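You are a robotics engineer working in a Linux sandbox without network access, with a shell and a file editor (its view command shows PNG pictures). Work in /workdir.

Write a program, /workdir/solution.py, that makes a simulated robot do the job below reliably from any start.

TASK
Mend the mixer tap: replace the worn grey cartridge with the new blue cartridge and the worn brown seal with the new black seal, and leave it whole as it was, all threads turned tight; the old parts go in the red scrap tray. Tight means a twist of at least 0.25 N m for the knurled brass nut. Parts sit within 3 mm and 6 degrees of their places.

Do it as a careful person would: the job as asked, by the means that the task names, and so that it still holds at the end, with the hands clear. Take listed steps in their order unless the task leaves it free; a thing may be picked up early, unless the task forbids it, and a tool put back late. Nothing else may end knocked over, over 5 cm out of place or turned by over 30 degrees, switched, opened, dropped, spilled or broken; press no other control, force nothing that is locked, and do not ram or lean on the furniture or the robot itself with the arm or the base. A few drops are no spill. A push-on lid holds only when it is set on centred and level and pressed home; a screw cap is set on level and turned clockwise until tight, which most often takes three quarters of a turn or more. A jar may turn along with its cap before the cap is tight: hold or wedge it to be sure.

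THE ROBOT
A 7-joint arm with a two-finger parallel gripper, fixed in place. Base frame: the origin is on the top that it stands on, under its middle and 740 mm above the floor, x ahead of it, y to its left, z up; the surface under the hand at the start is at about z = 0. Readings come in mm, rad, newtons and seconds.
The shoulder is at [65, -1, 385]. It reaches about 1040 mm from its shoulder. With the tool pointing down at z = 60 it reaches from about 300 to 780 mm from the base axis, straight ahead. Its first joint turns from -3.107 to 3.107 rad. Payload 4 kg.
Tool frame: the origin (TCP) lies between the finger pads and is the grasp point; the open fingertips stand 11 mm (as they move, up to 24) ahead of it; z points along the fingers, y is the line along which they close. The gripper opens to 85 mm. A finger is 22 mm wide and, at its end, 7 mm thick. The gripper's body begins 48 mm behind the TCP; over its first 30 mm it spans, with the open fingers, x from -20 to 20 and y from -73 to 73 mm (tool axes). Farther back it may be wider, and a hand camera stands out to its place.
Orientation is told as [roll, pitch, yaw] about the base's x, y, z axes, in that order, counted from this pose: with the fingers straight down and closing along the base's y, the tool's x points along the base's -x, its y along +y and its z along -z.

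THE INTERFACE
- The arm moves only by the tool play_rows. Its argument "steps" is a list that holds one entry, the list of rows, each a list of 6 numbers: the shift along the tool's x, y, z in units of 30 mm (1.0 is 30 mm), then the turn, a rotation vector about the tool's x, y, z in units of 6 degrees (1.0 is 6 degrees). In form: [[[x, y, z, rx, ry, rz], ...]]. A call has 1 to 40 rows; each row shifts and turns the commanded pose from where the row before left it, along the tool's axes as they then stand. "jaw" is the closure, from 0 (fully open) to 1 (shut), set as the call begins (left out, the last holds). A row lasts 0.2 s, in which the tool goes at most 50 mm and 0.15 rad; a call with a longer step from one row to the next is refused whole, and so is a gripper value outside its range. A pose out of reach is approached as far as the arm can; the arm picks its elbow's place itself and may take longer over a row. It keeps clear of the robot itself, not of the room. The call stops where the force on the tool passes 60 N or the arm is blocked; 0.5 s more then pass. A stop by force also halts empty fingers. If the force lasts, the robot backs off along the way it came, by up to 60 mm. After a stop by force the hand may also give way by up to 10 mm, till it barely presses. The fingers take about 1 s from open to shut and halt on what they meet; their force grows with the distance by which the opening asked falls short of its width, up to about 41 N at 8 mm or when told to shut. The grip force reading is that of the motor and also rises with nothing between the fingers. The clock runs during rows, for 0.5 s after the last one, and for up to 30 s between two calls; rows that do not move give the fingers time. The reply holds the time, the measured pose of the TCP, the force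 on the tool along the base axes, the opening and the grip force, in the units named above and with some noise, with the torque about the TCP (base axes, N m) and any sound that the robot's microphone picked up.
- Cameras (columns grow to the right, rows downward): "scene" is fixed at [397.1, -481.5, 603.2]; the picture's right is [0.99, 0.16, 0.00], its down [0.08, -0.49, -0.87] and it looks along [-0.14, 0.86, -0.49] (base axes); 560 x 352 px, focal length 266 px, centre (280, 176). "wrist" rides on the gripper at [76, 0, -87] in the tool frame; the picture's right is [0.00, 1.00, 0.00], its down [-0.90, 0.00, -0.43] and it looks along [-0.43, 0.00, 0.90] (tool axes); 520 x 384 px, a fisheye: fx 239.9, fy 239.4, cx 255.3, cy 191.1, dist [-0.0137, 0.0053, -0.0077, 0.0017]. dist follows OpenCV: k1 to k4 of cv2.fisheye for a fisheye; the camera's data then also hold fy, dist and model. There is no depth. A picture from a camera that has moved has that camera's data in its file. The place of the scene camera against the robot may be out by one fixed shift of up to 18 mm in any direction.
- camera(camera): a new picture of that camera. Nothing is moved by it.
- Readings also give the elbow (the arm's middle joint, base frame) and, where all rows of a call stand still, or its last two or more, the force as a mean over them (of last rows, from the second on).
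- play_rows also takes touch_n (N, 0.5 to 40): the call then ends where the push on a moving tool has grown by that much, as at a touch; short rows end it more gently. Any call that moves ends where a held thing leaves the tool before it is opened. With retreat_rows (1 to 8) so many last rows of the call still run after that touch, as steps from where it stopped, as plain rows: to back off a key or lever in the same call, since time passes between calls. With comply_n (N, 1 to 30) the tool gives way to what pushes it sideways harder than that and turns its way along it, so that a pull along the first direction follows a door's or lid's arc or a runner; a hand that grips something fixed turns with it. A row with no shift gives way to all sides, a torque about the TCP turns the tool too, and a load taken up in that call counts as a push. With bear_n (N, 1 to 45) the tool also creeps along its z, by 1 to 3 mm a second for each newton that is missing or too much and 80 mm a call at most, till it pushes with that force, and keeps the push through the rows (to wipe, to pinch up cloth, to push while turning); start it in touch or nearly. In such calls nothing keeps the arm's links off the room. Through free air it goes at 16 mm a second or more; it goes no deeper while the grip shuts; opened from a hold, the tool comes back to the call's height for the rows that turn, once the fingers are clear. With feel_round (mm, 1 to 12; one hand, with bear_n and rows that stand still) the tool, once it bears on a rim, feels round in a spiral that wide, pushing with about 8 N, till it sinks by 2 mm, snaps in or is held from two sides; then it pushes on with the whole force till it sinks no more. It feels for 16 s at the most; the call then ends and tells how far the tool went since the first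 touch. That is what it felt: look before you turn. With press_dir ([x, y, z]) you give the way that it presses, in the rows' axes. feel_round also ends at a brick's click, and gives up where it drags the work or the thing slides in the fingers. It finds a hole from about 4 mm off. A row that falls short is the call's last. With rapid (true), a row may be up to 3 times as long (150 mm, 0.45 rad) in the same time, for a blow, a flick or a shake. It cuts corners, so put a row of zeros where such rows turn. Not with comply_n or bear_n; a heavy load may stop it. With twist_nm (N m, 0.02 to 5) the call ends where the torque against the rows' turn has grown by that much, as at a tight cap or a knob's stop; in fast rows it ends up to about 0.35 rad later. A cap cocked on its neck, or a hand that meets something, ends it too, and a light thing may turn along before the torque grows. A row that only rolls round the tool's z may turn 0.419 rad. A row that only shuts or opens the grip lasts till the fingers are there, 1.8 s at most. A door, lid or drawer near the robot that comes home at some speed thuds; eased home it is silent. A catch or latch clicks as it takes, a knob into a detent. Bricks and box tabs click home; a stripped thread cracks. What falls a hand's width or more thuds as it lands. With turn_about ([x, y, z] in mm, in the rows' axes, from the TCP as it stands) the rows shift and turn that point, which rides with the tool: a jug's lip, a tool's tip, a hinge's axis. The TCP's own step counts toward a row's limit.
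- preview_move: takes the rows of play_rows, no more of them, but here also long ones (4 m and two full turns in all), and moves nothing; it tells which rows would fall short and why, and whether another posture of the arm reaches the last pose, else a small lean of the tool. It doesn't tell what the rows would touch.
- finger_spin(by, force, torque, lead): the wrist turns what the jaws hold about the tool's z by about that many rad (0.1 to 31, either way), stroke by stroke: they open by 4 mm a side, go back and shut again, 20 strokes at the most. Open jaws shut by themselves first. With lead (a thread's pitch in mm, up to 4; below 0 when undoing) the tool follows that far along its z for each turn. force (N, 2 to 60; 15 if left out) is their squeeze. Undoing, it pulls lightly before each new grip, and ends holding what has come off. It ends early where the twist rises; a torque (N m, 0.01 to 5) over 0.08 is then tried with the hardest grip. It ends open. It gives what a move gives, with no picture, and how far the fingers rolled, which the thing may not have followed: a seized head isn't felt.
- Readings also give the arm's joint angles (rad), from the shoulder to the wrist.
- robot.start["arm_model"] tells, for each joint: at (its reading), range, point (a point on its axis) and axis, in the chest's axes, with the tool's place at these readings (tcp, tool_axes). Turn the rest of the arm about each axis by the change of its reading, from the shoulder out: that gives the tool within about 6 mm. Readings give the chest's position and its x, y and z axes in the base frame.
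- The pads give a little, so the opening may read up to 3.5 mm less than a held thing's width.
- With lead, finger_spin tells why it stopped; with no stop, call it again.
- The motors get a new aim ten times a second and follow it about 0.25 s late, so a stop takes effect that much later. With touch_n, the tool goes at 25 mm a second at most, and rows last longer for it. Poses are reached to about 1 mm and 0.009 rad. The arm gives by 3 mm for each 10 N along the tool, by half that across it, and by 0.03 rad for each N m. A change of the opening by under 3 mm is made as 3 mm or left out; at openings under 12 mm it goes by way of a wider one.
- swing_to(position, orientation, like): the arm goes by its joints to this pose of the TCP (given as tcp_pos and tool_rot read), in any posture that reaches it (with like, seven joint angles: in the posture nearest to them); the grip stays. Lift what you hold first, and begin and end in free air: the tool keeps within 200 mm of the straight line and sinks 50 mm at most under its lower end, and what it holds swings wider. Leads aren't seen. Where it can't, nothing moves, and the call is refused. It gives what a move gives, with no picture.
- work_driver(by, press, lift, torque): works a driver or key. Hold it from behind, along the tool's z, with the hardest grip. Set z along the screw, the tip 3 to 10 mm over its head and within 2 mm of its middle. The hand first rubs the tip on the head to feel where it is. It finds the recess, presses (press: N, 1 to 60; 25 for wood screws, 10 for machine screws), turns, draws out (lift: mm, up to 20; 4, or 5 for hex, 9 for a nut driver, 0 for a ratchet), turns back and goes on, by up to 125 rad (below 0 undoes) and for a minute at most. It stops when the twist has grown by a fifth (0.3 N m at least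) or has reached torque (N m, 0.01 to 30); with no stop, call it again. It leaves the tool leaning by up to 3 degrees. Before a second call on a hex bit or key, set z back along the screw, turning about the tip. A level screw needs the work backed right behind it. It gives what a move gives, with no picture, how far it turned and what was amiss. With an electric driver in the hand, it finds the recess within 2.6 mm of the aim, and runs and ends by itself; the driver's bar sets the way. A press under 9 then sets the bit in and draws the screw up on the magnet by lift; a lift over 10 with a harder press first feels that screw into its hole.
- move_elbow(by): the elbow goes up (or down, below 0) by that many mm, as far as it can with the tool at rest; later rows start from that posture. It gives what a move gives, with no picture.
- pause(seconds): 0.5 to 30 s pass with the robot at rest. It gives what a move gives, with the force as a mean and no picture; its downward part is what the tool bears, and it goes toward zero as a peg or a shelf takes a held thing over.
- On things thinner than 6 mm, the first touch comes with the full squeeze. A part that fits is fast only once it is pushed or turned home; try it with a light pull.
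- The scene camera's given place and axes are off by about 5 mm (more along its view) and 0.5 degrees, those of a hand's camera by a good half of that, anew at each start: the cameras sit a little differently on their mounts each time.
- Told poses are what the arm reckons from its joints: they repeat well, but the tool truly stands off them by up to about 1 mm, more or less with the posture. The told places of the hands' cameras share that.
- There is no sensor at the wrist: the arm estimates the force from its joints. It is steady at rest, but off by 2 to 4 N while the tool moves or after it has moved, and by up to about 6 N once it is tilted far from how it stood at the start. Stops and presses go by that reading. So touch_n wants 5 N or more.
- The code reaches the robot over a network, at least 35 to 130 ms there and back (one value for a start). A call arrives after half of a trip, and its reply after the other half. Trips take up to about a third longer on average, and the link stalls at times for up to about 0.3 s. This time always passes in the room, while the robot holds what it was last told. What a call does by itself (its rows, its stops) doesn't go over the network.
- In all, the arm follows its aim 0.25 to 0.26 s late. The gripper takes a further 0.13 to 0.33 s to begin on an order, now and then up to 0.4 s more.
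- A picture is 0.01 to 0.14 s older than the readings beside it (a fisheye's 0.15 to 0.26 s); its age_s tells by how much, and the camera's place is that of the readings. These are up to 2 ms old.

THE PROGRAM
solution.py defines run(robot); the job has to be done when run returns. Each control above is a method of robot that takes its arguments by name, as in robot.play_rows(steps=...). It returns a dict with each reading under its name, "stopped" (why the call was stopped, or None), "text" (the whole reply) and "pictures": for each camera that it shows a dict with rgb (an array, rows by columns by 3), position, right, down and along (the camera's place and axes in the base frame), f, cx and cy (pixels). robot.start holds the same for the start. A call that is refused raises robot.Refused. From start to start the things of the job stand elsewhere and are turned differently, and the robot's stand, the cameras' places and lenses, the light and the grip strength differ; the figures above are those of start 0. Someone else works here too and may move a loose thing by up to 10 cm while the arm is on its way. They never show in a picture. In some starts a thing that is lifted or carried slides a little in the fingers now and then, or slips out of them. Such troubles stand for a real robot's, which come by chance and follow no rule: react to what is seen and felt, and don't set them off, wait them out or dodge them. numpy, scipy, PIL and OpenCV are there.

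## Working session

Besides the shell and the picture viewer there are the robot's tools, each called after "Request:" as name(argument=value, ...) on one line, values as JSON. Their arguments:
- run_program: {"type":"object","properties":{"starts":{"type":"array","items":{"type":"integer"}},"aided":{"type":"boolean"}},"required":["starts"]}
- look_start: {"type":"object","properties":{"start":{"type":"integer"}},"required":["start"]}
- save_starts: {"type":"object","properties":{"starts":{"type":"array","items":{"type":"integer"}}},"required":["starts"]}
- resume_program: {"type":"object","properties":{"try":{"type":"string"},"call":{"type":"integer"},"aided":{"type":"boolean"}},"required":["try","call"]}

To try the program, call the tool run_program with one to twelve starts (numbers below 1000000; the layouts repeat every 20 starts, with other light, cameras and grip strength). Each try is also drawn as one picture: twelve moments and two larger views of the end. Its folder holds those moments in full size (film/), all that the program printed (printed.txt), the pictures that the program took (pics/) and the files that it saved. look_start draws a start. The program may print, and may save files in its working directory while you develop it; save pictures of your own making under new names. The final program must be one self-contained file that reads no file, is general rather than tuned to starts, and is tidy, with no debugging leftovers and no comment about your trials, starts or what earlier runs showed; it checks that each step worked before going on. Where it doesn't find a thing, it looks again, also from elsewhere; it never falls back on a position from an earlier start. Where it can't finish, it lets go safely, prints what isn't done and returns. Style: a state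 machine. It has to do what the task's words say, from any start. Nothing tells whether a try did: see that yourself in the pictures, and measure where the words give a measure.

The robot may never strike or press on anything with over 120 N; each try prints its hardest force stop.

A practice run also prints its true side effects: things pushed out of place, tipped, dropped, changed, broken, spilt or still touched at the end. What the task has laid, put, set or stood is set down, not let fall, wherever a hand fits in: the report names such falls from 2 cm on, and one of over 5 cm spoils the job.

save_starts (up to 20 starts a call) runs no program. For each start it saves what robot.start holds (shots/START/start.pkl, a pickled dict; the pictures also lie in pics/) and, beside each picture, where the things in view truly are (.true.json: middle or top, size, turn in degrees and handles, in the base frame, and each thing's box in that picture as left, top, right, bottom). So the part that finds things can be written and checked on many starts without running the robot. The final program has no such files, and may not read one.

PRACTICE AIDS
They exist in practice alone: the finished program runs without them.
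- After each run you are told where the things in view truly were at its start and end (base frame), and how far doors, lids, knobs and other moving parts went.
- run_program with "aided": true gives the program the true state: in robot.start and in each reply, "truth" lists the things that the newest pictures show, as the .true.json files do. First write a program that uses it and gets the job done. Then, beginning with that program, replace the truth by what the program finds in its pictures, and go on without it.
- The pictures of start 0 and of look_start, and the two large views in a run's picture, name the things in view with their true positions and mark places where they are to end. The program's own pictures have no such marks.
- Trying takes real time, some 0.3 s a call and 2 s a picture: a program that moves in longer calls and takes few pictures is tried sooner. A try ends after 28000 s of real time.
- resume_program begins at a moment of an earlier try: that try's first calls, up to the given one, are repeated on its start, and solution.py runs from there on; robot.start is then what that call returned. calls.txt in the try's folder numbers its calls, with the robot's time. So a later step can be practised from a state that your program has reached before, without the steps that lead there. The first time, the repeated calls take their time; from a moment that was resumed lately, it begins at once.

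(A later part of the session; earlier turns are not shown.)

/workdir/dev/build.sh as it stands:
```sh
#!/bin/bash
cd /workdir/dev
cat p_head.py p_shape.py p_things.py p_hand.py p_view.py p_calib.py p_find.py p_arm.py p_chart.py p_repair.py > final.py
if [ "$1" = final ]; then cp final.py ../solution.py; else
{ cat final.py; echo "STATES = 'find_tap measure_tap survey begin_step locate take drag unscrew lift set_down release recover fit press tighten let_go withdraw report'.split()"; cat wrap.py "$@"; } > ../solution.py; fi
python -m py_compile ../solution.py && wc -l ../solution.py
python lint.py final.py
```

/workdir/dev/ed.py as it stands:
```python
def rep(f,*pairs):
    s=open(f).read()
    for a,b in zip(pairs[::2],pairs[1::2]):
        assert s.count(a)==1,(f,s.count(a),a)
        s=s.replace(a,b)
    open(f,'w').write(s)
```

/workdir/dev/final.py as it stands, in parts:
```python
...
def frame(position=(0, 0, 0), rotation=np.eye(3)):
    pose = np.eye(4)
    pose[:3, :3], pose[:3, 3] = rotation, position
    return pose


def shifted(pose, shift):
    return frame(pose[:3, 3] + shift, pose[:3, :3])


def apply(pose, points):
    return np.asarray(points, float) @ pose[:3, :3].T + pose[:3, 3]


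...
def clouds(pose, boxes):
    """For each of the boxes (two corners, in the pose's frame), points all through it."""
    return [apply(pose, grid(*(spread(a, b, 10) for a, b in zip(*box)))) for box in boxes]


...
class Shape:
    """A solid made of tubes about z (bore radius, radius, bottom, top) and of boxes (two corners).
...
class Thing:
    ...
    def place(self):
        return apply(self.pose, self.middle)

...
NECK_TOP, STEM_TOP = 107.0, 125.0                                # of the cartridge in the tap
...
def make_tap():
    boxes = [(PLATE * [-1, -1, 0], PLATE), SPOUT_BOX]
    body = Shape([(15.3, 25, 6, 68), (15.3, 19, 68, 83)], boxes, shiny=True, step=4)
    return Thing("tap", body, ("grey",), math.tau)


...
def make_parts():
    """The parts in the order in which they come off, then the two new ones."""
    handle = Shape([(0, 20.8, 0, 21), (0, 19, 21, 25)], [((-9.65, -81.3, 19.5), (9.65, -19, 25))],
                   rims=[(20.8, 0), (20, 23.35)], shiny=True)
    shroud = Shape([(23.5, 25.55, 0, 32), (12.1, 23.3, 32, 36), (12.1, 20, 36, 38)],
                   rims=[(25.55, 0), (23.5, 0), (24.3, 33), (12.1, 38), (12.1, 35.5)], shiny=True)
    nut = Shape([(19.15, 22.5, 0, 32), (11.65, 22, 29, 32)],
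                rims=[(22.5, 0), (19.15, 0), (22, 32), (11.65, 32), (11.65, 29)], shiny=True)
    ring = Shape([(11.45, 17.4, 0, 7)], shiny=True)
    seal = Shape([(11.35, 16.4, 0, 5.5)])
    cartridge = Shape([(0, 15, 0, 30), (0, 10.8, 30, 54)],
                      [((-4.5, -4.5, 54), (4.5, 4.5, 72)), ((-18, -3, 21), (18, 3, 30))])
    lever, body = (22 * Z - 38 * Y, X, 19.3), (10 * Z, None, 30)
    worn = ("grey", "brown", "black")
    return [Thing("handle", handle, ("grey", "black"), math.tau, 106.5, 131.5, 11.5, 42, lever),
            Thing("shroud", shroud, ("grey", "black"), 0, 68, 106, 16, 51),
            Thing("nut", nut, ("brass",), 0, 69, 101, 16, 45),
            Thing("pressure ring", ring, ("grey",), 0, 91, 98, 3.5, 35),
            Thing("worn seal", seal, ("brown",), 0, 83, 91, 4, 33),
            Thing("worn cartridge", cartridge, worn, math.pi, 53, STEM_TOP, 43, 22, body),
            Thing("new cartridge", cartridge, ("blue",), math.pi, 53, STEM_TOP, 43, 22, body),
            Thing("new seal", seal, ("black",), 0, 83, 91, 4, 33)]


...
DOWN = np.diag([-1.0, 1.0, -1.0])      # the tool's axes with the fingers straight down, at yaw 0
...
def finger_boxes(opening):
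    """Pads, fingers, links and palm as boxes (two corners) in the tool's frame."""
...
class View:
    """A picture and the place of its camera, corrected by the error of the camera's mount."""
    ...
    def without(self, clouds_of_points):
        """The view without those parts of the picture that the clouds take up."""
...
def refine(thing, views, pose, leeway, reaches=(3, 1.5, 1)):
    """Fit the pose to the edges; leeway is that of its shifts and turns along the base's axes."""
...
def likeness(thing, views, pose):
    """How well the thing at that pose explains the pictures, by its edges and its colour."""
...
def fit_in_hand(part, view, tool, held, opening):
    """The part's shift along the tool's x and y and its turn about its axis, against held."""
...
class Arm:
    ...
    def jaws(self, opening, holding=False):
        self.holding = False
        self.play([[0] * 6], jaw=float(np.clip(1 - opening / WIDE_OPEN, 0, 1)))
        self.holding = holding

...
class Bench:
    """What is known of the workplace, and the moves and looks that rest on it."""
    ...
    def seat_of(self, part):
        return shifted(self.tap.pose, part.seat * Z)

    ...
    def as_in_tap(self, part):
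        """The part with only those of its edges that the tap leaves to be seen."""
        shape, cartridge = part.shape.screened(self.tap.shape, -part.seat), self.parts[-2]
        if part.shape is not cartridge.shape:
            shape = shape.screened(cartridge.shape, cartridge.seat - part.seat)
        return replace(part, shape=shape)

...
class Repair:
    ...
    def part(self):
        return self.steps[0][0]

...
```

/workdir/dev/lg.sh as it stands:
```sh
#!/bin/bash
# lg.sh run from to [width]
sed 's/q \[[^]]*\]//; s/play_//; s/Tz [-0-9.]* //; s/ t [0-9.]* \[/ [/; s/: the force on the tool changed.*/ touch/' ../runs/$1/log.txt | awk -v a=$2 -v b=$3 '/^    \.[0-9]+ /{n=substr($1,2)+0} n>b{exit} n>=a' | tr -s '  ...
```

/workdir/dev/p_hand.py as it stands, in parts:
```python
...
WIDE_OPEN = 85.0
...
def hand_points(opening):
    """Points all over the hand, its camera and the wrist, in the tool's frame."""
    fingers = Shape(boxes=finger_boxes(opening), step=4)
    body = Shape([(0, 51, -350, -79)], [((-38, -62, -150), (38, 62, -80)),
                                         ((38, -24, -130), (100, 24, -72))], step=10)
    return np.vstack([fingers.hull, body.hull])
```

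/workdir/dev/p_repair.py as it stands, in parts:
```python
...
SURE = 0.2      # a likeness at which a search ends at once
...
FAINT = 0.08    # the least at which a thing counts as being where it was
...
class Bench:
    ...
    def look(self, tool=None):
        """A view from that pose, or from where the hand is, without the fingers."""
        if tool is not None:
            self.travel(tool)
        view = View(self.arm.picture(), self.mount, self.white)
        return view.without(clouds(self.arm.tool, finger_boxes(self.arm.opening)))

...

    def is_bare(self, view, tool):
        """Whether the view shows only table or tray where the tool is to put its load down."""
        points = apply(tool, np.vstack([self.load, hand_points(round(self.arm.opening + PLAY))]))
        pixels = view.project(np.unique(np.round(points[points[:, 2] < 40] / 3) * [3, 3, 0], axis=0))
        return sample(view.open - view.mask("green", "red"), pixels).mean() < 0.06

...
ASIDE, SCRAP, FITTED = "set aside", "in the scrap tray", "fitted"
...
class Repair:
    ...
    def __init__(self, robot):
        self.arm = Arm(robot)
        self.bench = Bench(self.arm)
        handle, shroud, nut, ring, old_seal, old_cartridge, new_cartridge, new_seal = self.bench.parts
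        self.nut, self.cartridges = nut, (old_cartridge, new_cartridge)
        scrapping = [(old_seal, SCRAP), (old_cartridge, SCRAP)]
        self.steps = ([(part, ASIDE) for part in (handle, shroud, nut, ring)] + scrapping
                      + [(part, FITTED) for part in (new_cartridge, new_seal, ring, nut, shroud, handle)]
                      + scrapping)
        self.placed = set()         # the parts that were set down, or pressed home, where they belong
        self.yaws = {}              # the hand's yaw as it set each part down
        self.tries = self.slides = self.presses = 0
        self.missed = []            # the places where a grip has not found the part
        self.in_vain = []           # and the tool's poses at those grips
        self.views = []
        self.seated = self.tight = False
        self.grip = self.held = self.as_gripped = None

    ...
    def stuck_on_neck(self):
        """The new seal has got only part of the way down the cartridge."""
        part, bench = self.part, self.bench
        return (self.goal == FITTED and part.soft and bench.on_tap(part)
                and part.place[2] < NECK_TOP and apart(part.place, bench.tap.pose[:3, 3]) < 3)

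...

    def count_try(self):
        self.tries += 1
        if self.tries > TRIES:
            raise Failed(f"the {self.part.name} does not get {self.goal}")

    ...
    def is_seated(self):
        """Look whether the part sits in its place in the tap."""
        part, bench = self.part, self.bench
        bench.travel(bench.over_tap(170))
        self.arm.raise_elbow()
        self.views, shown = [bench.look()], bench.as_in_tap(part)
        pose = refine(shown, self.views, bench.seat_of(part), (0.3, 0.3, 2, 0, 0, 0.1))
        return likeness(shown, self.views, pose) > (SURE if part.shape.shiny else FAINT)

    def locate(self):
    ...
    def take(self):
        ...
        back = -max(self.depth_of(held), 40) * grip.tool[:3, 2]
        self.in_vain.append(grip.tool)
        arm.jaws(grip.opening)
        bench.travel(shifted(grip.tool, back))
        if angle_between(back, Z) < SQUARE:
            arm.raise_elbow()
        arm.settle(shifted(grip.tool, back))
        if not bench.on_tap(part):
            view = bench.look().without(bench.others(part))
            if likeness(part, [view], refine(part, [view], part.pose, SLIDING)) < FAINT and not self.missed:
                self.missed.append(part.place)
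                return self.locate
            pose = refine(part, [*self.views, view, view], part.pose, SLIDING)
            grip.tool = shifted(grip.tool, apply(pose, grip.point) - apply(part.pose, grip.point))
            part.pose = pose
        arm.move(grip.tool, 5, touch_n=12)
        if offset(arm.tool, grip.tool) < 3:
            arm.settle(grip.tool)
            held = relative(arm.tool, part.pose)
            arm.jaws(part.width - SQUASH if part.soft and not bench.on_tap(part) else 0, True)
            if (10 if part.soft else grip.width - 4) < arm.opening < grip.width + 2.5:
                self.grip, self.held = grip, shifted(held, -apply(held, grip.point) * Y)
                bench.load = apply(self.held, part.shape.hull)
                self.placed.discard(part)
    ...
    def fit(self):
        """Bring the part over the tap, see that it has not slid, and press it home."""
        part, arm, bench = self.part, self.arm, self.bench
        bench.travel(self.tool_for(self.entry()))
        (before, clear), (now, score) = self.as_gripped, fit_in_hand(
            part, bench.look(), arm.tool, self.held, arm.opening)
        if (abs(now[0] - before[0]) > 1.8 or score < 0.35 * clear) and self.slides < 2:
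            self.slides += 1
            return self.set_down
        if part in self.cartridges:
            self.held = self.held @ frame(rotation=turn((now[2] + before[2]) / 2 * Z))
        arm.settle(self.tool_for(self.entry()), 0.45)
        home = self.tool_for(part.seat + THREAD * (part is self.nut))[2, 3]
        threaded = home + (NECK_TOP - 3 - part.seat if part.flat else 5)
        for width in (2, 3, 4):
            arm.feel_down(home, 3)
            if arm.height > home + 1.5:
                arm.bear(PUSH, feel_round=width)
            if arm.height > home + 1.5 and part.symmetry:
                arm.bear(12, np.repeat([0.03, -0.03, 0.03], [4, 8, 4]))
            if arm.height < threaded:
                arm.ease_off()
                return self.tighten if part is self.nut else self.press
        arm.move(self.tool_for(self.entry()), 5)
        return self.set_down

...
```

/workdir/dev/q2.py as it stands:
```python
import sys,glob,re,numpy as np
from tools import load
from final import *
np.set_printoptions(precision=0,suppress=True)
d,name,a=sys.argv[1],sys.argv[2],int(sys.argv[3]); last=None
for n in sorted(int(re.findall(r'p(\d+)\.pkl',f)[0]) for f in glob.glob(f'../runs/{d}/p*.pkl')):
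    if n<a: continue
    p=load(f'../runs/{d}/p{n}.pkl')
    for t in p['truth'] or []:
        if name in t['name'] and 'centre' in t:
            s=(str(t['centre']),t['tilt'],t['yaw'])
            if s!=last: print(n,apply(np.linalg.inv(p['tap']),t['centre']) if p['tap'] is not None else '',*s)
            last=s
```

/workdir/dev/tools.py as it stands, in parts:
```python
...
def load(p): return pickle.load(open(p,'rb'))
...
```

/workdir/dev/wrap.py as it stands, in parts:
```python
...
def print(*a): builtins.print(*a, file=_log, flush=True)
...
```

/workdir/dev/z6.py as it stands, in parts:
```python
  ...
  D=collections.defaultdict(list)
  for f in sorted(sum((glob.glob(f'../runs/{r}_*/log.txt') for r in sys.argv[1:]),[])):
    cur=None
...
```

```bash
cd /workdir/dev; python q2.py 093_start448 "red scrap" 0 | cut -c1-80;  python q2.py 093_start464 "red scrap" 0 | cut -c1-80; python q2.py 093_start447 "red scrap" 0 | cut -c1-80
```

```text
7  [512.0, 539.0, 8.0] 0 39.0
807 [260.  -7.   8.] [560.0, 591.0, 8.0] 0 20.0
6  [386.0, 65.0, 8.0] 0 -131.0
210 [187. -19.   8.] [388.0, 65.0, 8.0] 0 -131.0
232 [189. -34.   8.] [376.0, 74.0, 8.0] 0 -132.0
7  [702.0, 214.0, 8.0] 0 -4.0
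151 [195. -20.   8.] [707.0, 214.0, 8.0] 0 -3.0
280 [197. -17.   8.] [709.0, 217.0, 8.0] 0 -3.0
302 [198. -17.   8.] [710.0, 217.0, 8.0] 0 -3.0
586 [201. -18.   8.] [713.0, 216.0, 8.0] 0 -3.0
```

```bash
cd /workdir/dev; ./lg.sh 093_start448 780 808 170 | grep -v "^ \.[0-9]* 1 \["; python - <<'E'
import glob,re
from tools import load
for n in sorted(int(re.findall(r'p(\d+)\.pkl',f)[0]) for f in glob.glob('../runs/093_start448/p*.pkl')):
    if 700<n<810: print(n,[t['centre'] for t in load(f'../runs/093_start448/p{n}.pkl')['truth'] if 'red scrap' in t['name'] and 'centre' in t],end='; ')
E
```

```text
 .781 1 {'jaw': 0.0} [ 0.1 -0. 170. ] L0.1 F [-0.1, 0.8, -2.4] w 85.0 
 .782 5 [100.3 -35.6 125. ] L0.1 F [2.3, 0.1, -0.7] w 85.0 
 T [ 100.2 -119.9 13. ] tilt 0 yaw 129.0 [0.0, 25.0]
 .785 3 [ 100.3 -130.7 125.2] L0.3 F [0.6, 1.5, -0.5] w 85.0 
 T [ 100.2 -119.9 13. ] tilt 0 yaw 129.0 [0.0, 25.0]
 examine(handle) -> (0.56 <[ 69.7 -120.1 0. ] tilt 0 yaw 91>) p787 3.7s
 truth - mine [0.3 0. 0.5] tilt 0 yaw 129.0 130
TAKE [handle] call 787 t 1152.5
 choose_grip() -> Grip<[ 69.7 -120.1 25.2] tilt 180 yaw 1> w42+14.0 up[0. 0. 1.] p787 0.2s
 .788 1 {'jaw': 0.34} [ 100.2 -130.7 124.9] L0.1 F [0.0, 1.9, 0.0] w 56.2 
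 .789 13 [ 69.9 -120.3 65. ] L0.1 F [0.7, 0.9, -0.5] w 56.2 
 .790 move_ {'by': 300} [ 69.7 -120.2 64.9] L0.1 F [1.5, -0.1, 0.4] w 56.2 out of reach, approached as far as the arm can: row 1
 .791 swing [ 69.7 -120.3 65.5] L0.0 F [0.8, 1.0, -0.4] w 56.2 
 T [ 100.2 -119.9 13. ] tilt 0 yaw 129.0 [0.0, 25.0]
 L[take] handle 0.54 <[ 69.6 -120.3 0. ] tilt 0 yaw 90>
 .794 9 {'touch_n': 12} [ 69.9 -120.3 25.2] L0.0 F [0.8, 1.0, 0.3] w 56.2 
 .795 1 {'jaw': 1.0} [ 69.7 -120.3 25.2] L0.0 F [0.6, 0.6, 0.3] w 42.1 
LIFT [handle] call 795 t 1169.5
 T [ 100.2 -119.9 13. ] tilt 0 yaw 129.0 [0.0, 25.0]
 fit_in_hand() -> ([-0.18, -0.53, -0.01] 0.48) p797 0.1s
FIT [handle] call 797 t 1170.3
 .798 11 [ 29. -49.8 149. ] L0.2 F [0.3, 1.7, -1.3] w 42.1 
FORCED DROP
 .799 3 {'jaw': 0.22} [ 11.6 -19.6 167.1] L0.3 F [1.9, -0.2, -0.5] w 65.9 
RECOVER [handle] call 799 t 1174.7
The handle has slipped out of the fingers.
 .800 1 {'jaw': 0.34} [ 11.6 -19.6 166.1] L0.2 F [1.7, 0.4, -0.8] w 56.2 
 .801 2 [ 11.7 -20.6 216.7] L0.3 F [0.5, 1.1, -0.8] w 56.2 
 .802 pause {'seconds': 2} [ 12. -20.3 216.5] L0.2 F [0.9, 0.5, -0.9] w 56.2 
LOCATE [handle] call 802 t 1179.5
 .803 1 {'jaw': 0.0} [ 12. -20.3 216.5] L0.2 F [0.7, 0.5, -1.0] w 85.0 
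 .804 2 [ -0.6 -0.7 169.3] L0.4 F [1.1, 1.2, 0.9] w 85.0 
 .805 move_ {'by': 300} [ -0.1 -0.4 169.8] L0.4 F [1.7, 2.0, -0.2] w 85.0 out of reach, approached as far as the arm can: row 1
 T [157.5 -18.5 13. ] tilt 0 yaw 47.0 [0.0, 25.0]
 L[is_seated] handle 0.03 <[ -0.5 0.3 104.9] tilt 0 yaw 1>
 is_seated() -> False p807 0.1s
 .808 3 [ 0.5 90.1 189.4] L0.4 F [0.8, 1.0, -1.5] w 85.0 
701 [[512.0, 539.0, 8.0]]; 704 [[512.0, 539.0, 8.0]]; 707 [[512.0, 539.0, 8.0]]; 710 [[512.0, 539.0, 8.0]]; 713 [[512.0, 539.0, 8.0]]; 716 [[512.0, 539.0, 8.0]]; 719 [[512.0, 539.0, 8.0]]; 722 [[512.0, 539.0, 8.0]]; 725 [[512.0, 539.0, 8.0]]; 733 [[512.0, 539.0, 8.0]]; 739 [[512.0, 539.0, 8.0]]; 747 [[512.0, 539.0, 8.0]]; 750 [[512.0, 539.0, 8.0]]; 755 [[512.0, 539.0, 8.0]]; 759 [[512.0, 539.0, 8.0]]; 762 [[512.0, 539.0, 8.0]]; 780 [[512.0, 539.0, 8.0]]; 784 [[512.0, 539.0, 8.0]]; 787 [[512.0, 539.0, 8.0]]; 793 [[512.0, 539.0, 8.0]]; 797 [[512.0, 539.0, 8.0]]; 807 [[560.0, 591.0, 8.0]]; 
```

```bash
cd /workdir/dev; cat p_view.py | sed -n 55,178p; sed -n 95,138p p_find.py; cat tools.py | head -30
```

```text
    def _stretch(self, angle):
        return 1 + sum(k * angle ** (2 * n + 2) for n, k in enumerate(self.fisheye))

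    def project(self, points):
        d = (points - self.eye) @ self.axes.T
        if self.fisheye is None:
            return d[..., :2] / np.maximum(d[..., 2:], 1.0) * self.focus + self.centre
        r = np.maximum(np.hypot(d[..., 0], d[..., 1]), 1e-9)
        angle = np.minimum(np.arctan2(r, d[..., 2]), 1.5)
        return d[..., :2] * (angle * self._stretch(angle) / r)[..., None] * self.focus + self.centre

    def on_level(self, pixels, z):
        """Where the rays of these pixels meet the level z."""
        flat = (np.asarray(pixels, float) - self.centre) / self.focus
        r = angle = np.linalg.norm(flat, axis=-1, keepdims=True)
        if self.fisheye is None:
            angle = np.arctan(r)
        else:
            for _ in range(5):
                angle = r / self._stretch(angle)
        rays = np.concatenate([unit(flat) * np.sin(angle), np.cos(angle)], -1) @ self.axes
        return self.eye + rays * (z - self.eye[2]) / np.minimum(rays[..., 2:], -1e-3)

    def without(self, clouds_of_points):
        """The view without those parts of the picture that the clouds take up."""
        view = copy.copy(self)
        view.open = self.open.copy()
        for derived in ("edges", "soft_edges", "colours"):
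            vars(view).pop(derived, None)
        for points in clouds_of_points:
            hull = cv2.convexHull(np.round(self.project(points)).astype(np.int32))
            cv2.fillConvexPoly(view.open, hull, 0)
            cv2.polylines(view.open, [hull], True, 0, 3)
        return view

    @cached_property
    def edges(self):
        """Per pixel (cos 2a, sin 2a) of the edge's normal, about 1 long on any clear edge."""
        smooth = blur(np.sqrt(self.rgb + 0.02), 0.8)
        dx, dy = (cv2.Scharr(smooth, -1, k, 1 - k, scale=1 / 32) for k in (1, 0))
        xx, yy, xy = (dx * dx).mean(2), (dy * dy).mean(2), (dx * dy).mean(2)
        grain = np.median((xx + yy)[self.open > 0])
        scale = self.open / (cv2.dilate(xx + yy, np.ones((3, 3))) + 8 * grain + 4e-5)
        return np.dstack([(xx - yy) * scale, 2 * xy * scale])

    @cached_property
    def soft_edges(self):
        return blur(self.edges, 1.3)

    @cached_property
    def colours(self):
        """Per pixel, the index of the nearest colour in HUES; -1 where nothing is seen."""
        light = np.log(blur(self.rgb, 0.7) + 0.02)
        hue = light[..., None, ::2] - light[..., None, 1:2]
        index = ((hue - list(HUES.values())) ** 2).sum(-1).argmin(-1)
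        value = light.max(-1)
        dark = (value < -1.2) | (value < cv2.morphologyEx(value, cv2.MORPH_CLOSE, np.ones((9, 9))) - 0.55)
        index[dark & (index <= list(HUES).index("grey"))] = len(HUES)
        return np.where(self.open > 0, index, -1)

    def mask(self, *names):
        mask = np.isin(self.colours, [[*HUES, "black"].index(name) for name in names])
        return (mask | self.glare if "brass" in names else mask) * self.open

    def trace(self, pose, outline):
        """The pixels of an outline and its normals in the picture."""
        points = apply(pose, outline[:, :3])
        pixels = self.project(points)
        along = unit(self.project(points + outline[:, 3:] @ pose[:3, :3].T * 0.3) - pixels)
        return pixels, along[:, ::-1] * [1, -1]

    @staticmethod
    def agreement(edges, pixels, normals):
        """How well the picture's edges at these pixels agree with the normals."""
        nx, ny = normals[..., 0], normals[..., 1]
        values = sample(edges, pixels)
        return values[..., 0] * (nx * nx - ny * ny) + values[..., 1] * 2 * nx * ny

    def nearest_edges(self, pixels, normals, reach):
        """For each pixel the best edge along its normal, and the weight that it deserves."""
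        steps = np.arange(-reach - 0.75, reach + 0.76, 0.25)
        profile = self.agreement(self.edges, pixels[:, None] + steps[:, None] * normals[:, None],
                                 normals[:, None])
        best = 3 + (profile * np.exp(-0.5 * (steps / reach) ** 2))[:, 3:-3].argmax(1)
        around = np.take_along_axis(profile, best[:, None] + np.arange(-3, 4), 1)
        weights = np.maximum(around - 0.5 * around[:, 3:4], 1e-6)
        offsets = steps[best] + weights @ np.arange(-3, 4) * 0.25 / weights.sum(1)
        return pixels + offsets[:, None] * normals, np.clip(around[:, 3] - 0.2, 0, 1)


def eye_in(pose, view):
    return pose[:3, :3].T @ (view.eye - pose[:3, 3])


def fit_outline(shape, views, pose_of, leeway, reaches=(3, 1.5, 1)):
    """The parameters for which the shape at pose_of(parameters) lies on the pictures' edges.

    They start at zero; leeway tells how far each of them may be expected to be off.
    """
    values = np.zeros(len(leeway))
    for reach in reaches:
        pose, found = pose_of(values * leeway), []
        for view in views:
            outline = shape.outline(eye_in(pose, view))
            pixels, normals = view.trace(pose, outline)
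            found.append((view, outline[:, :3], normals, *view.nearest_edges(pixels, normals, reach)))

        def misses(values):
            pose = pose_of(values * leeway)
            return np.concatenate([((view.project(apply(pose, points)) - edges) * normals).sum(1)
                                   * weights * 2 / reach
                                   for view, points, normals, edges, weights in found] + [values])

        values = least_squares(misses, values, loss="soft_l1", f_scale=0.7, max_nfev=8).x
    return values * leeway


def edge_scores(shape, views, pose):
    """The agreement of all the seen edge points of the shape with the pictures."""
    scores = []
    for view in views:
        pixels, normals = view.trace(pose, shape.outline(eye_in(pose, view)))
        scores.append(view.agreement(view.edges, pixels, normals)[sample(view.open, pixels) > 0.5])
    return np.concatenate(scores)
    return math.exp(np.average(np.log([*scores, 0.02]), weights=[*shares, missing]))


def identify(part, views, spots, reach, ups, floor_at=None):
    """The certainty and pose of the part near the spots, from two or more views."""
    best = (0.0, None)
    for view in views:
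        for _, pose in distinct(part, candidates(part, view, spots, reach, ups), 6, 6, 0.6):
            pose = refine(part, views, pose, [4, 4, 4, 0.15, 0.15, 0.15], (6, 3, 2, 1))
            if floor_at:
                floor = floor_at(part, apply(pose, part.middle))
                best = max(best, at_rest(part, views, pose, floor), key=first)
            else:
                best = max(best, (certainty(part, views, pose), pose), key=first)
    return best


def at_rest(part, views, pose, floor):
    """The certainty and pose of the part as it lies: squarely on a top of that height, or else so."""
    if part.flat and pose[2, 2] < 0:
        pose = turned(pose, turn(math.pi * pose[:3, 0]), apply(pose, part.middle))
    up, hull = pose[2, :3], part.shape.hull
    rest = min([Z, -Z, unit(up * [1, 1, 0])], key=lambda way: angle_between(way, up))
    square = turned(pose, turn(turn_onto(pose[:3, :3] @ rest, Z)), apply(pose, part.middle))
    square = shifted(square, (floor - apply(square, hull)[:, 2].min()) * Z)
    square = refine(part, views, square, SLIDING)
    lowest = apply(pose, hull)[:, 2].min()
    doubt = np.interp(lowest, [-5, -1, floor + 4, floor + 20], [0.5, 0.87, 0.87, 0.6])
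    return max((certainty(part, views, square), square),
               (certainty(part, views, pose) * doubt, pose), key=first)


def fit_in_hand(part, view, tool, held, opening):
    """The part's shift along the tool's x and y and its turn about its axis, against held."""
    waist = apply(held, part.waist * Z)
    squashed = np.diag([1, min(1, (opening + 1) / part.width), 1])

    def pose_of(values):
        pose = turned(held, squashed @ turn(values[2] * held[:3, 2]), waist)
        return tool @ shifted(pose, [*values[:2], 0])

    leeway = np.array([3, 1, 0.1 * (part.symmetry > 0)])
    values = fit_outline(part.shape, [view], pose_of, leeway, (7, 4, 2, 1.2))
    return values, likeness(part, [view], pose_of(values))
import pickle, numpy as np, cv2, math, sys
from PIL import Image
def load(p): return pickle.load(open(p,'rb'))
def project(pic, P):
    P=np.asarray(P,float); d=P-pic['position']
    x,y,z=d@pic['right'],d@pic['down'],d@pic['along']
    if pic.get('model')=='fisheye':
        r=np.hypot(x,y); th=np.arctan2(r,z); k=pic['dist']; t2=th*th
        td=th*(1+t2*(k[0]+t2*(k[1]+t2*(k[2]+t2*k[3])))); s=td/np.maximum(r,1e-9)
        return np.stack([pic['f']*x*s+pic['cx'],pic['fy']*y*s+pic['cy']],-1)
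    return np.stack([pic['f']*x/z+pic['cx'],pic['f']*y/z+pic['cy']],-1)
def plane(pic,o,ex,ey,w,h,s):
    u,v=np.meshgrid((np.arange(int(w*s))+.5)/s-w/2,(np.arange(int(h*s))+.5)/s-h/2)
    P=np.asarray(o)+u[...,None]*np.asarray(ex)+v[...,None]*np.asarray(ey)
    q=project(pic,P).astype(np.float32)
    return cv2.remap(pic['rgb'],q[...,0],q[...,1],cv2.INTER_CUBIC)
def sheet(ims,cols,path):
    h=max(i.shape[0] for i in ims); w=max(i.shape[1] for i in ims)
    M=np.zeros((h*((len(ims)+cols-1)//cols),w*cols,3),np.uint8)
    for k,i in enumerate(ims):
        if i.ndim==2: i=np.dstack([i]*3)
        M[k//cols*h:k//cols*h+i.shape[0],k%cols*w:k%cols*w+i.shape[1]]=i
    Image.fromarray(M).save(path)
def crop(pic,box,s):
    return cv2.resize(pic['rgb'][box[1]:box[3],box[0]:box[2]],None,fx=s,fy=s,interpolation=cv2.INTER_CUBIC)
```

```bash
cd /workdir/dev; cat > q3.py <<'E'
import sys,glob,re,numpy as np,collections
from tools import load
from final import *
b=Bench.__new__(Bench); b.tap,b.parts=make_tap(),make_parts(); P={p.name:p for p in b.parts}
order=['new cartridge','new seal','pressure ring','nut','shroud','handle']
shown={n:b.as_in_tap(P[n]) for n in order}
res=collections.defaultdict(list)
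for d in sorted(glob.glob('../runs/087_*')+glob.glob('../runs/073_*')+glob.glob('../runs/093_*')+glob.glob('../runs/072_*')):
    txt=open(d+'/log.txt').read()
    for m in re.finditer(r'\nFIT \[([a-z ]*)\].*\n(?:    .*\n)*  fit_in_hand.* p(\d+) ',txt):
        name,n=m.group(1),int(m.group(2))
        p=load(f'{d}/p{n}.pkl'); b.tap.pose=p['tap']; part=P[name]
        tool=frame(p['tcp'],Rotation.from_euler('xyz',p['rot']).as_matrix()@DOWN)
        foot=7+(83 if 'cartr' in name else STEM_TOP)
        v=View(p,p['mount'],p['white']).without(clouds(tool,finger_boxes(p['width']))+[apply(shifted(b.tap.pose,foot*Z),part.shape.hull)])
        def sc(k):
            pose=refine(shown[k],[v],b.seat_of(P[k]),(0.3,0.3,2,0,0,0.1)); return likeness(shown[k],[v],pose)
        i=order.index(name)
        if i: res[order[i-1],'there'].append((round(sc(order[i-1]),2),d[-12:]))
        res[name,'absent'].append((round(sc(name),2),d[-12:]))
for k,v in sorted(res.items()):
    v.sort(); print(k,len(v),v[:4] if k[1]=='there' else v[-3:],'median',v[len(v)//2][0])
E
python q3.py 2>&1 | sed 's/np.float64//g; s/np.float32//g'
```

```text
('handle', 'absent') 41 [((0.0), '093_start464'), ((0.02), '073_start431'), ((0.07), '093_start448')] median 0.0
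('new cartridge', 'absent') 41 [((0.0), '093_start458'), ((0.0), '093_start458'), ((0.0), '093_start464')] median 0.0
('new cartridge', 'there') 41 [((0.11), '073_start441'), ((0.15), '073_start437'), ((0.15), '087_start517'), ((0.15), '093_start464')] median 0.2
('new seal', 'absent') 41 [((0.02), '073_start441'), ((0.02), '087_start514'), ((0.03), '093_start448')] median 0.01
('new seal', 'there') 40 [((0.2), '072_start424'), ((0.21), '072_start427'), ((0.21), '073_start436'), ((0.21), '087_start503')] median 0.24
('nut', 'absent') 40 [((0.04), '093_start446'), ((0.04), '093_start455'), ((0.06), '093_start447')] median 0.02
('nut', 'there') 41 [((0.44), '072_start422'), ((0.45), '072_start425'), ((0.45), '073_start437'), ((0.45), '073_start439')] median 0.48
('pressure ring', 'absent') 40 [((0.05), '087_start511'), ((0.05), '087_start512'), ((0.05), '093_start448')] median 0.04
('pressure ring', 'there') 40 [((0.0), '093_start447'), ((0.22), '087_start515'), ((0.25), '072_start425'), ((0.25), '073_start436')] median 0.29
('shroud', 'absent') 41 [((0.09), '087_start518'), ((0.09), '093_start447'), ((0.1), '093_start446')] median 0.08
('shroud', 'there') 41 [((0.0), '072_start420'), ((0.0), '072_start421'), ((0.0), '072_start422'), ((0.0), '072_start423')] median 0.0
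```

```bash
cd /workdir/dev; cat > e21.py <<'E'
from ed import rep
rep('p_hand.py', '''    body = Shape([(0, 51, -350, -79)], [((-38, -62, -150), (38, 62, -80)),
                                         ((38, -24, -130), (100, 24, -72))], step=10)
''', '''    knuckles, camera = ((-18, -73, -95), (18, 73, -56)), ((38, -24, -130), (100, 24, -72))
    body = Shape([(0, 51, -350, -79)], [((-38, -62, -150), (38, 62, -80)), knuckles, camera], step=10)
''')
rep('p_repair.py',
'''    def is_bare(self, view, tool):
''', '''    def likeness_in_tap(self, part, view):
        """How well the view shows the part on its seat."""
        shown = self.as_in_tap(part)
        return likeness(shown, [view], refine(shown, [view], self.seat_of(part), (0.3, 0.3, 2, 0, 0, 0.1)))

    def is_bare(self, view, tool):
''',
'''        self.views, shown = [bench.look()], bench.as_in_tap(part)
        pose = refine(shown, self.views, bench.seat_of(part), (0.3, 0.3, 2, 0, 0, 0.1))
        return likeness(shown, self.views, pose) > (SURE if part.shape.shiny else FAINT)
''', '''        self.views = [bench.look()]
        return bench.likeness_in_tap(part, self.views[0]) > (SURE if part.shape.shiny else FAINT)
''',
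'''        self.placed = set()  ''', '''        self.covers = {new_seal: new_cartridge, ring: new_seal, nut: ring, shroud: nut}
        self.amiss = None           # a fitted part that is no longer seen in its place
        self.placed = set()  ''',
'''        part, bench = self.part, self.bench
        self.arm.jaws(WIDE_OPEN)
''', '''        if self.amiss:
            return self.step_back
        part, bench = self.part, self.bench
        self.arm.jaws(WIDE_OPEN)
''',
'''    def count_try(self):
''', '''    def step_back(self):
        print(f"The {self.amiss.name} is no longer seen in its place.")
        self.steps.insert(0, (self.amiss, FITTED))
        self.amiss = None
        return self.begin_step

    def count_try(self):
''',
'''        """Bring the part over the tap, see that it has not slid, and press it home."""
''', '''        """Lower the part into the tap, if it has not slid and the part that it covers is still there."""
''',
'''        (before, clear), (now, score) = self.as_gripped, fit_in_hand(
            part, bench.look(), arm.tool, self.held, arm.opening)
''', '''        view = bench.look()
        past_load = view.without([apply(arm.tool, bench.load)])
        if part in self.covers and bench.likeness_in_tap(self.covers[part], past_load) < FAINT:
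            self.amiss = self.covers.pop(part)
            return self.set_down
        before, clear = self.as_gripped
        now, score = fit_in_hand(part, view, arm.tool, self.held, arm.opening)
''')
E
python e21.py; ls ../runs/093_start447/state*.pkl | tr '\n' ' '; python mkresume.py 093_start447 5 1; cat > hook_oldhand.py <<'E'

@cache
def hand_points(opening):
    fingers = Shape(boxes=finger_boxes(opening), step=4)
    body = Shape([(0, 51, -350, -79)], [((-38, -62, -150), (38, 62, -80)), ((38, -24, -130), (100, 24, -72))], step=10)
    return np.vstack([fingers.hull, body.hull])
E
./build.sh hook_resume.py hook_oldhand.py
```

```text
../runs/093_start447/state0.pkl ../runs/093_start447/state1.pkl ../runs/093_start447/state10.pkl ../runs/093_start447/state11.pkl ../runs/093_start447/state12.pkl ../runs/093_start447/state13.pkl ../runs/093_start447/state14.pkl ../runs/093_start447/state2.pkl ../runs/093_start447/state3.pkl ../runs/093_start447/state4.pkl ../runs/093_start447/state5.pkl ../runs/093_start447/state6.pkl ../runs/093_start447/state7.pkl ../runs/093_start447/state8.pkl ../runs/093_start447/state9.pkl resume at call 557
2117 ../solution.py
unused globals set()
unused attrs set()
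long lines []
```

Request:
resume_program(try="093_start447", call=557, aided=true)

```text
start 447: the program ran to its end; ended at 1161 s after 199 calls; force stops 0; side effects: none; picture: runs/095_start447/film.png
truly, at the start (base frame, mm): new blue cartridge middle [318.0, 236.0, 40.0], turned -13.0 degrees; new black seal middle [262.0, 249.0, 8.0], turned -13.0 degrees; chrome shroud middle [514.0, 246.0, 87.0], turned -4.0 degrees; mixer handle middle [512.0, 215.0, 119.0], turned -4.0 degrees; red scrap tray top [702.0, 214.0, 4.0], turned -4.0 degrees; tap leaflet middle [451.0, 499.0, 133.0], turned 15.0 degrees; basin mixer box middle [42.0, 538.0, 30.0], turned -1.0 degrees; spares tray middle [289.0, 243.0, 8.0], turned -13.0 degrees
truly, at the end (base frame, mm): new blue cartridge middle [514.0, 246.0, 89.0], turned 174.0 degrees; chrome shroud middle [605.0, 100.0, 19.0], turned -4.0 degrees; mixer handle middle [428.0, 152.0, 13.0], turned 146.0 degrees; knurled brass nut middle [514.0, 245.0, 93.0], turned 51.0 degrees; worn grey cartridge middle [728.0, 203.0, 40.0], turned -4.0 degrees; worn brown seal middle [690.0, 226.0, 8.0], turned -165.0 degrees; red scrap tray top [712.0, 216.0, 4.0], turned -3.0 degrees; red scrap tray middle [712.0, 216.0, 8.0], turned -3.0 degrees
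left 1
```

```bash
cd /workdir/dev; grep "^[A-Z]\|examine\|choose_grip\|is_seated" ../runs/095_start447/log.txt | cut -c1-130; ./build.sh hook_resume.py
```

```text
BEGIN_STEP [nut] call 559 t 809.3
LOCATE [nut] call 559 t 809.3
  examine(nut) -> (0.44 <[110.6 -45.8   9.4] tilt 25 yaw -93>) p572 8.0s
TAKE [nut] call 572 t 824.9
  choose_grip() -> Grip<[ 97.4 -46.4  36.2] tilt 153 yaw -119> w45+14.0 up[0. 0. 1.] p572 0.2s
LIFT [nut] call 586 t 845.5
FIT [nut] call 588 t 846.2
TIGHTEN [nut] call 597 t 877.0
PRESS [nut] call 682 t 1040.4
LOCATE [nut] call 690 t 1051.1
  examine_tap(nut) -> (0.11 <[-0.1  0.7 76. ] tilt 7 yaw 0>) p697 1.9s
  examine(nut) -> (0.00 None) p709 1.2s
  examine(nut) -> (0.00 None) p718 1.2s
  examine(nut) -> (0.00 None) p727 1.3s
  examine(nut) -> (0.00 None) p739 4.2s
  examine(nut) -> (0.00 None) p745 1.3s
Stopped: the nut is not to be found.
LET_GO [nut] call 755 t 1160.0
WITHDRAW [nut] call 755 t 1160.0
REPORT [nut] call 756 t 1161.5
Not done: nut fitted.
2111 ../solution.py
unused globals set()
unused attrs set()
long lines []
```

Request:
resume_program(try="093_start447", call=557, aided=true)

```text
start 447: the program ran to its end; ended at 960 s after 92 calls; force stops 0; side effects: none; picture: runs/096_start447/film.png
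truly, at the start (base frame, mm): new blue cartridge middle [318.0, 236.0, 40.0], turned -13.0 degrees; new black seal middle [262.0, 249.0, 8.0], turned -13.0 degrees; chrome shroud middle [514.0, 246.0, 87.0], turned -4.0 degrees; mixer handle middle [512.0, 215.0, 119.0], turned -4.0 degrees; red scrap tray top [702.0, 214.0, 4.0], turned -4.0 degrees; tap leaflet middle [451.0, 499.0, 133.0], turned 15.0 degrees; basin mixer box middle [42.0, 538.0, 30.0], turned -1.0 degrees; spares tray middle [289.0, 243.0, 8.0], turned -13.0 degrees
truly, at the end (base frame, mm): new blue cartridge middle [514.0, 247.0, 89.0], turned 178.0 degrees; chrome shroud middle [605.0, 100.0, 19.0], turned -4.0 degrees; mixer handle middle [428.0, 152.0, 13.0], turned 146.0 degrees; knurled brass nut middle [514.0, 246.0, 85.0], turned -44.0 degrees; worn grey cartridge middle [726.0, 203.0, 40.0], turned -4.0 degrees; worn brown seal middle [688.0, 227.0, 8.0], turned -165.0 degrees; red scrap tray top [711.0, 217.0, 4.0], turned -3.0 degrees; tap leaflet middle [451.0, 499.0, 133.0], turned 15.0 degrees; red scrap tray middle [711.0, 217.0, 8.0], turned -3.0 degrees; spares tray middle [289.0, 243.0, 8.0], turned -13.0 degrees
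left 0
```

```bash
cd /workdir/dev; grep "^[A-Z]\|examine\|choose_grip\|is_seated" ../runs/096_start447/log.txt | cut -c1-130; python q2.py 096_start447 ring 0;  ./lg.sh 096_start447 573 590 110
```

```text
BEGIN_STEP [nut] call 559 t 809.3
LOCATE [nut] call 559 t 809.3
  examine(nut) -> (0.42 <[110.6 -45.9   9.5] tilt 26 yaw -93>) p572 7.6s
TAKE [nut] call 572 t 824.8
  choose_grip() -> Grip<[ 98.3 -46.3  36. ] tilt 156 yaw -44> w45+14.0 up[0. 0. 1.] p572 0.2s
LIFT [nut] call 578 t 837.0
FIT [nut] call 580 t 837.8
TIGHTEN [nut] call 585 t 848.0
PRESS [nut] call 637 t 941.6
LOCATE [nut] call 645 t 956.3
  is_seated() -> True p648 0.1s
The nut is fitted.
BEGIN_STEP [] call 648 t 957.8
WITHDRAW [] call 648 t 957.8
REPORT [] call 649 t 960.4
The tap is mended.
563 [ 0.  0. 95.] [514.0, 247.0, 95.0] 180 -83.0
 .573 1 {'jaw': 0.31} [143.5 -46.1 100.1] L0.1 F [-0.6, -2.1, 0.1] w 59.1 
 .574 10 [ 81.8 -47.5 73.5] L24.1 F [-0.3, -2.8, 0.0] w 59.1 
 .575 1 [ 81.8 -47.6 73.7] L24.1 F [-0.4, -2.7, -0.2] w 59.1 
 T [103.6 -46.1 24. ] tilt 26 yaw 18.0 [-3.0, 51.0]
 L[take] nut 0.54 <[110.6 -45.5 9.5] tilt 26 yaw -90>
 .577 9 {'touch_n': 12} [ 98. -46.7 35.6] L24.1 F [0.7, -2.2, 0.0] w 59.1 
 .578 1 {'jaw': 1.0} [ 98.6 -46.8 36.1] L24.1 F [0.5, -2.3, -0.1] w 44.4 
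LIFT [nut] call 578 t 837.0
 .579 1 [ 98.5 -46.8 36.1] L24.1 F [0.3, -2.3, -0.1] w 44.4 
 T [104.7 -47. 24. ] tilt 26 yaw 18.0 [-3.0, 51.0]
 fit_in_hand() -> ([0.61, -0.24, 0.0] 0.44) p580 0.1s
FIT [nut] call 580 t 837.8
 .581 16 [ -0.4 0.5 161. ] L0.3 F [0.5, -0.5, -1.0] w 44.4 
 .582 1 [ -0.2 0.4 161.3] L0.3 F [0.5, -0.4, -1.1] w 44.4 
 T [ -0.6 0.3 148. ] tilt 3 yaw -32.0 [131.0, 166.0]
 fit_in_hand() -> ([0.19, 0.03, 0.0] 0.43) p583 0.1s
 .584 20 {'touch_n': 10} [ 0.1 0.3 104.1] L0.1 F [-2.8, -1.9, 5.0] w 44.4 
 .585 1 [ 0.1 0.3 104.1] L0.1 F [-1.7, -1.9, 2.0] w 44.4 
TIGHTEN [nut] call 585 t 848.0
 .586 1 {'jaw': 0.31} [ 0.2 0.1 103.1] L0.2 F [-1.2, -1.7, 0.0] w 59.5 
 .587 8 [ 0.4 0. 102.4] L0.1 F [-1.0, -1.5, 0.1] w 59.5 
 .588 1 [ 0.2 0.1 104. ] L0.2 F [-1.0, -1.8, 0.0] w 59.5 
 .589 1 {'jaw': 1.0} [ 0.1 0.1 104.2] L0.2 F [-1.0, -1.9, 0.1] w 44.4 
 .590 11 {'twist_nm': 0.39} [ 0.5 -0.1 103.2] L0.0 F [-1.2, -2.6, 0.3] w 44.4 
```

```bash
cd /workdir/dev; python q2.py 095_start447 ring 0; python q2.py 095_start447 blue 0; ./lg.sh 095_start447 587 610 170;  ./lg.sh 095_start447 680 697 150
```

```text
563 [ 0.  0. 95.] [514.0, 247.0, 95.0] 180 -83.0
580 [-1.  0. 94.] [513.0, 247.0, 94.0] 180 -85.0
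588 [-1.  0. 95.] [513.0, 247.0, 95.0] 180 -83.0
591 [-2.  0. 97.] [512.0, 247.0, 97.0] 174 -65.0
694 [ 0. -1. 95.] [514.0, 246.0, 95.0] 178 122.0
563 [ 0.  0. 89.] [514.0, 247.0, 89.0] 0 178.0
580 [-1.  0. 89.] [513.0, 247.0, 89.0] 0 176.0
588 [ 0.  0. 89.] [514.0, 247.0, 89.0] 0 177.0
591 [-2.  0. 91.] [512.0, 247.0, 91.0] 4 176.0
694 [ 0. -1. 89.] [514.0, 246.0, 89.0] 0 174.0
742 [491. 258.  30.] [1020.0, 473.0, 30.0] 0 -6.0
745 [ 0. -1. 89.] [514.0, 246.0, 89.0] 0 174.0
 .587 1 [ 99.4 -45. 37.2] L27.8 F [5.8, -11.0, 12.9] w 44.4 
 T [105.6 -45.9 25. ] tilt 26 yaw 19.0 [-3.0, 52.0]
 fit_in_hand() -> ([2.08, -0.22, 0.0] 0.46) p588 0.1s
FIT [nut] call 588 t 846.2
 .589 16 [ -6.4 8.6 152.8] L1.5 F [-0.4, -2.7, -0.4] w 44.1 
 .590 1 [ -6.5 8.6 153.3] L1.5 F [-0.4, -2.6, -0.2] w 44.1 
 T [ -6. 7. 139.] tilt 4 yaw 49.0 [121.0, 157.0]
 fit_in_hand() -> ([1.71, -0.07, 0.0] 0.41) p591 0.1s
 .592 1 [ -1.9 1.1 160.4] L0.4 F [-0.5, -1.3, -1.1] w 44.1 
 .593 1 [ 0.3 -0.8 162.1] L0.5 F [-0.1, -1.2, -1.4] w 44.1 
 .594 21 {'touch_n': 10} [ 1.1 -0.9 128.7] L0.6 F [0.5, -1.6, 0.8] w 44.1 stopped in row 15 touch
 .595 9 {'touch_n': 10} [ 0.2 -0.1 128.7] L0.5 F [0.3, -1.9, 0.7] w 44.1 stopped in row 4 touch
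 .596 3 {'bear_n': 15.0, 'feel_round': 2} [ 0.7 0.5 127.9] L0.6 F [-3.8, 0.0, 8.3] w 44.1 the tool went since the first touch: [0.5, 0.7, -0.6]
 .597 9 {'touch_n': 10} [ 1.2 -0.2 106.9] L0.1 F [-0.8, -0.2, 1.5] w 44.1 stopped in row 9 touch
TIGHTEN [nut] call 597 t 877.0
 .598 1 {'jaw': 0.31} [ 1.2 -0.3 106.8] L0.1 F [-0.7, -0.7, 0.9] w 59.1 
 .599 8 [ 1.6 -1.6 106.7] L0.1 F [-1.7, -1.3, -0.9] w 59.1 
 .600 1 [ 0.1 -0.5 104.9] L0.1 F [-1.4, -1.2, -1.2] w 59.1 
 .601 1 {'jaw': 1.0} [ 0.3 -0.6 105. ] L0.1 F [-1.4, -1.3, -0.8] w 44.1 
 .602 11 {'twist_nm': 0.39} [ 0.6 0.4 104.9] L0.4 F [-4.6, -0.3, 1.2] w 44.1 
 .603 1 {'jaw': 0.31} [ 0.6 -1.2 103.9] L0.3 F [-1.8, -1.6, -0.8] w 59.1 
 .604 8 [ 0.9 -1.6 103.8] L0.3 F [-1.1, -1.5, -1.2] w 59.1 
 .605 1 [ 0.5 -1.5 104.7] L0.3 F [-1.1, -2.0, -1.5] w 59.1 
 .606 1 [ 0.1 -0. 104.9] L0.1 F [-1.5, -2.3, -1.7] w 59.1 
 .607 1 {'jaw': 1.0} [ 0.2 -0. 104.8] L0.1 F [-1.5, -2.4, -1.5] w 44.1 
 .608 11 {'twist_nm': 0.39} [ 0.4 0.2 104.6] L0.3 F [-2.6, -2.9, 1.8] w 44.1 
 .609 1 {'jaw': 0.31} [ 0.4 0.1 103.4] L0.3 F [-1.6, -1.7, 0.3] w 59.1 
 .610 8 [ 0. 0.3 104.1] L0.0 F [-1.8, -1.2, -0.5] w 59.1 
 .680 1 [ 0.1 0.7 99.7] L0.2 F [-1.3, -1.2, -0.2] w 59.1 
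 .681 1 {'jaw': 1.0} [-0.3 0.2 99.4] L0.3 F [-1.2, -0.4, 0.0] w 44.1 
 .682 11 {'twist_nm': 0.39} [-0.1 -0. 99.8] L0.2 F [-1.6, -2.2, -1.2] w 44.1 
PRESS [nut] call 682 t 1040.4
 .683 1 {'jaw': 0.31} [-0. -0. 99.9] L0.2 F [-1.7, -1.8, -1.3] w 59.1 
 .684 4 [ 0.2 0.1 145.3] L0.3 F [-1.2, -2.2, -1.8] w 59.1 
 .685 1 {'jaw': 0.65} [ -0. -0.1 145. ] L0.3 F [-1.3, -2.1, -1.7] w 30.4 
 .686 9 {'touch_n': 10} [ 0.7 0.9 133.5] L0.2 F [-1.5, -2.1, 1.2] w 30.4 stopped in row 7 touch
 .687 5 {'touch_n': 10} [ 0.7 0.5 133.7] L0.3 F [-1.8, -2.0, 0.4] w 30.4 stopped in row 4 touch
 .688 1 [ 0.3 -0.6 134.5] L0.1 F [-1.7, -0.7, -0.6] w 30.4 
 .689 1 {'jaw': 0.0} [ -0.2 0.2 134.7] L0.1 F [-1.4, -0.9, -0.8] w 85.0 
 .690 3 [ 0.3 -0.4 169.9] L0.3 F [-1.8, -2.0, -1.7] w 85.0 
LOCATE [nut] call 690 t 1051.1
 .691 1 {'jaw': 0.0} [ 0.2 -0.4 169.9] L0.4 F [-1.8, -2.0, -1.7] w 85.0 
 .692 3 [ 0.8 89.7 190.3] L0.4 F [-0.4, -2.6, -0.6] w 85.0 
 .693 1 [ 0.5 89.8 189.9] L0.4 F [-0.5, -2.7, -0.6] w 85.0 
 T [ 0.6 -1.6 93. ] tilt 8 yaw 51.0 [73.0, 113.0]
 .695 3 [ 0.5 -10.2 190.7] L0.4 F [0.8, -1.5, 0.2] w 85.0 
 .696 1 [ 0.7 -9.9 190.5] L0.4 F [0.7, -1.8, 0.6] w 85.0 
 T [ 0.6 -1.6 93. ] tilt 8 yaw 51.0 [73.0, 113.0]
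 examine_tap(nut) -> (0.11 <[-0.1 0.7 76. ] tilt 7 yaw 0>) p697 1.9s
```

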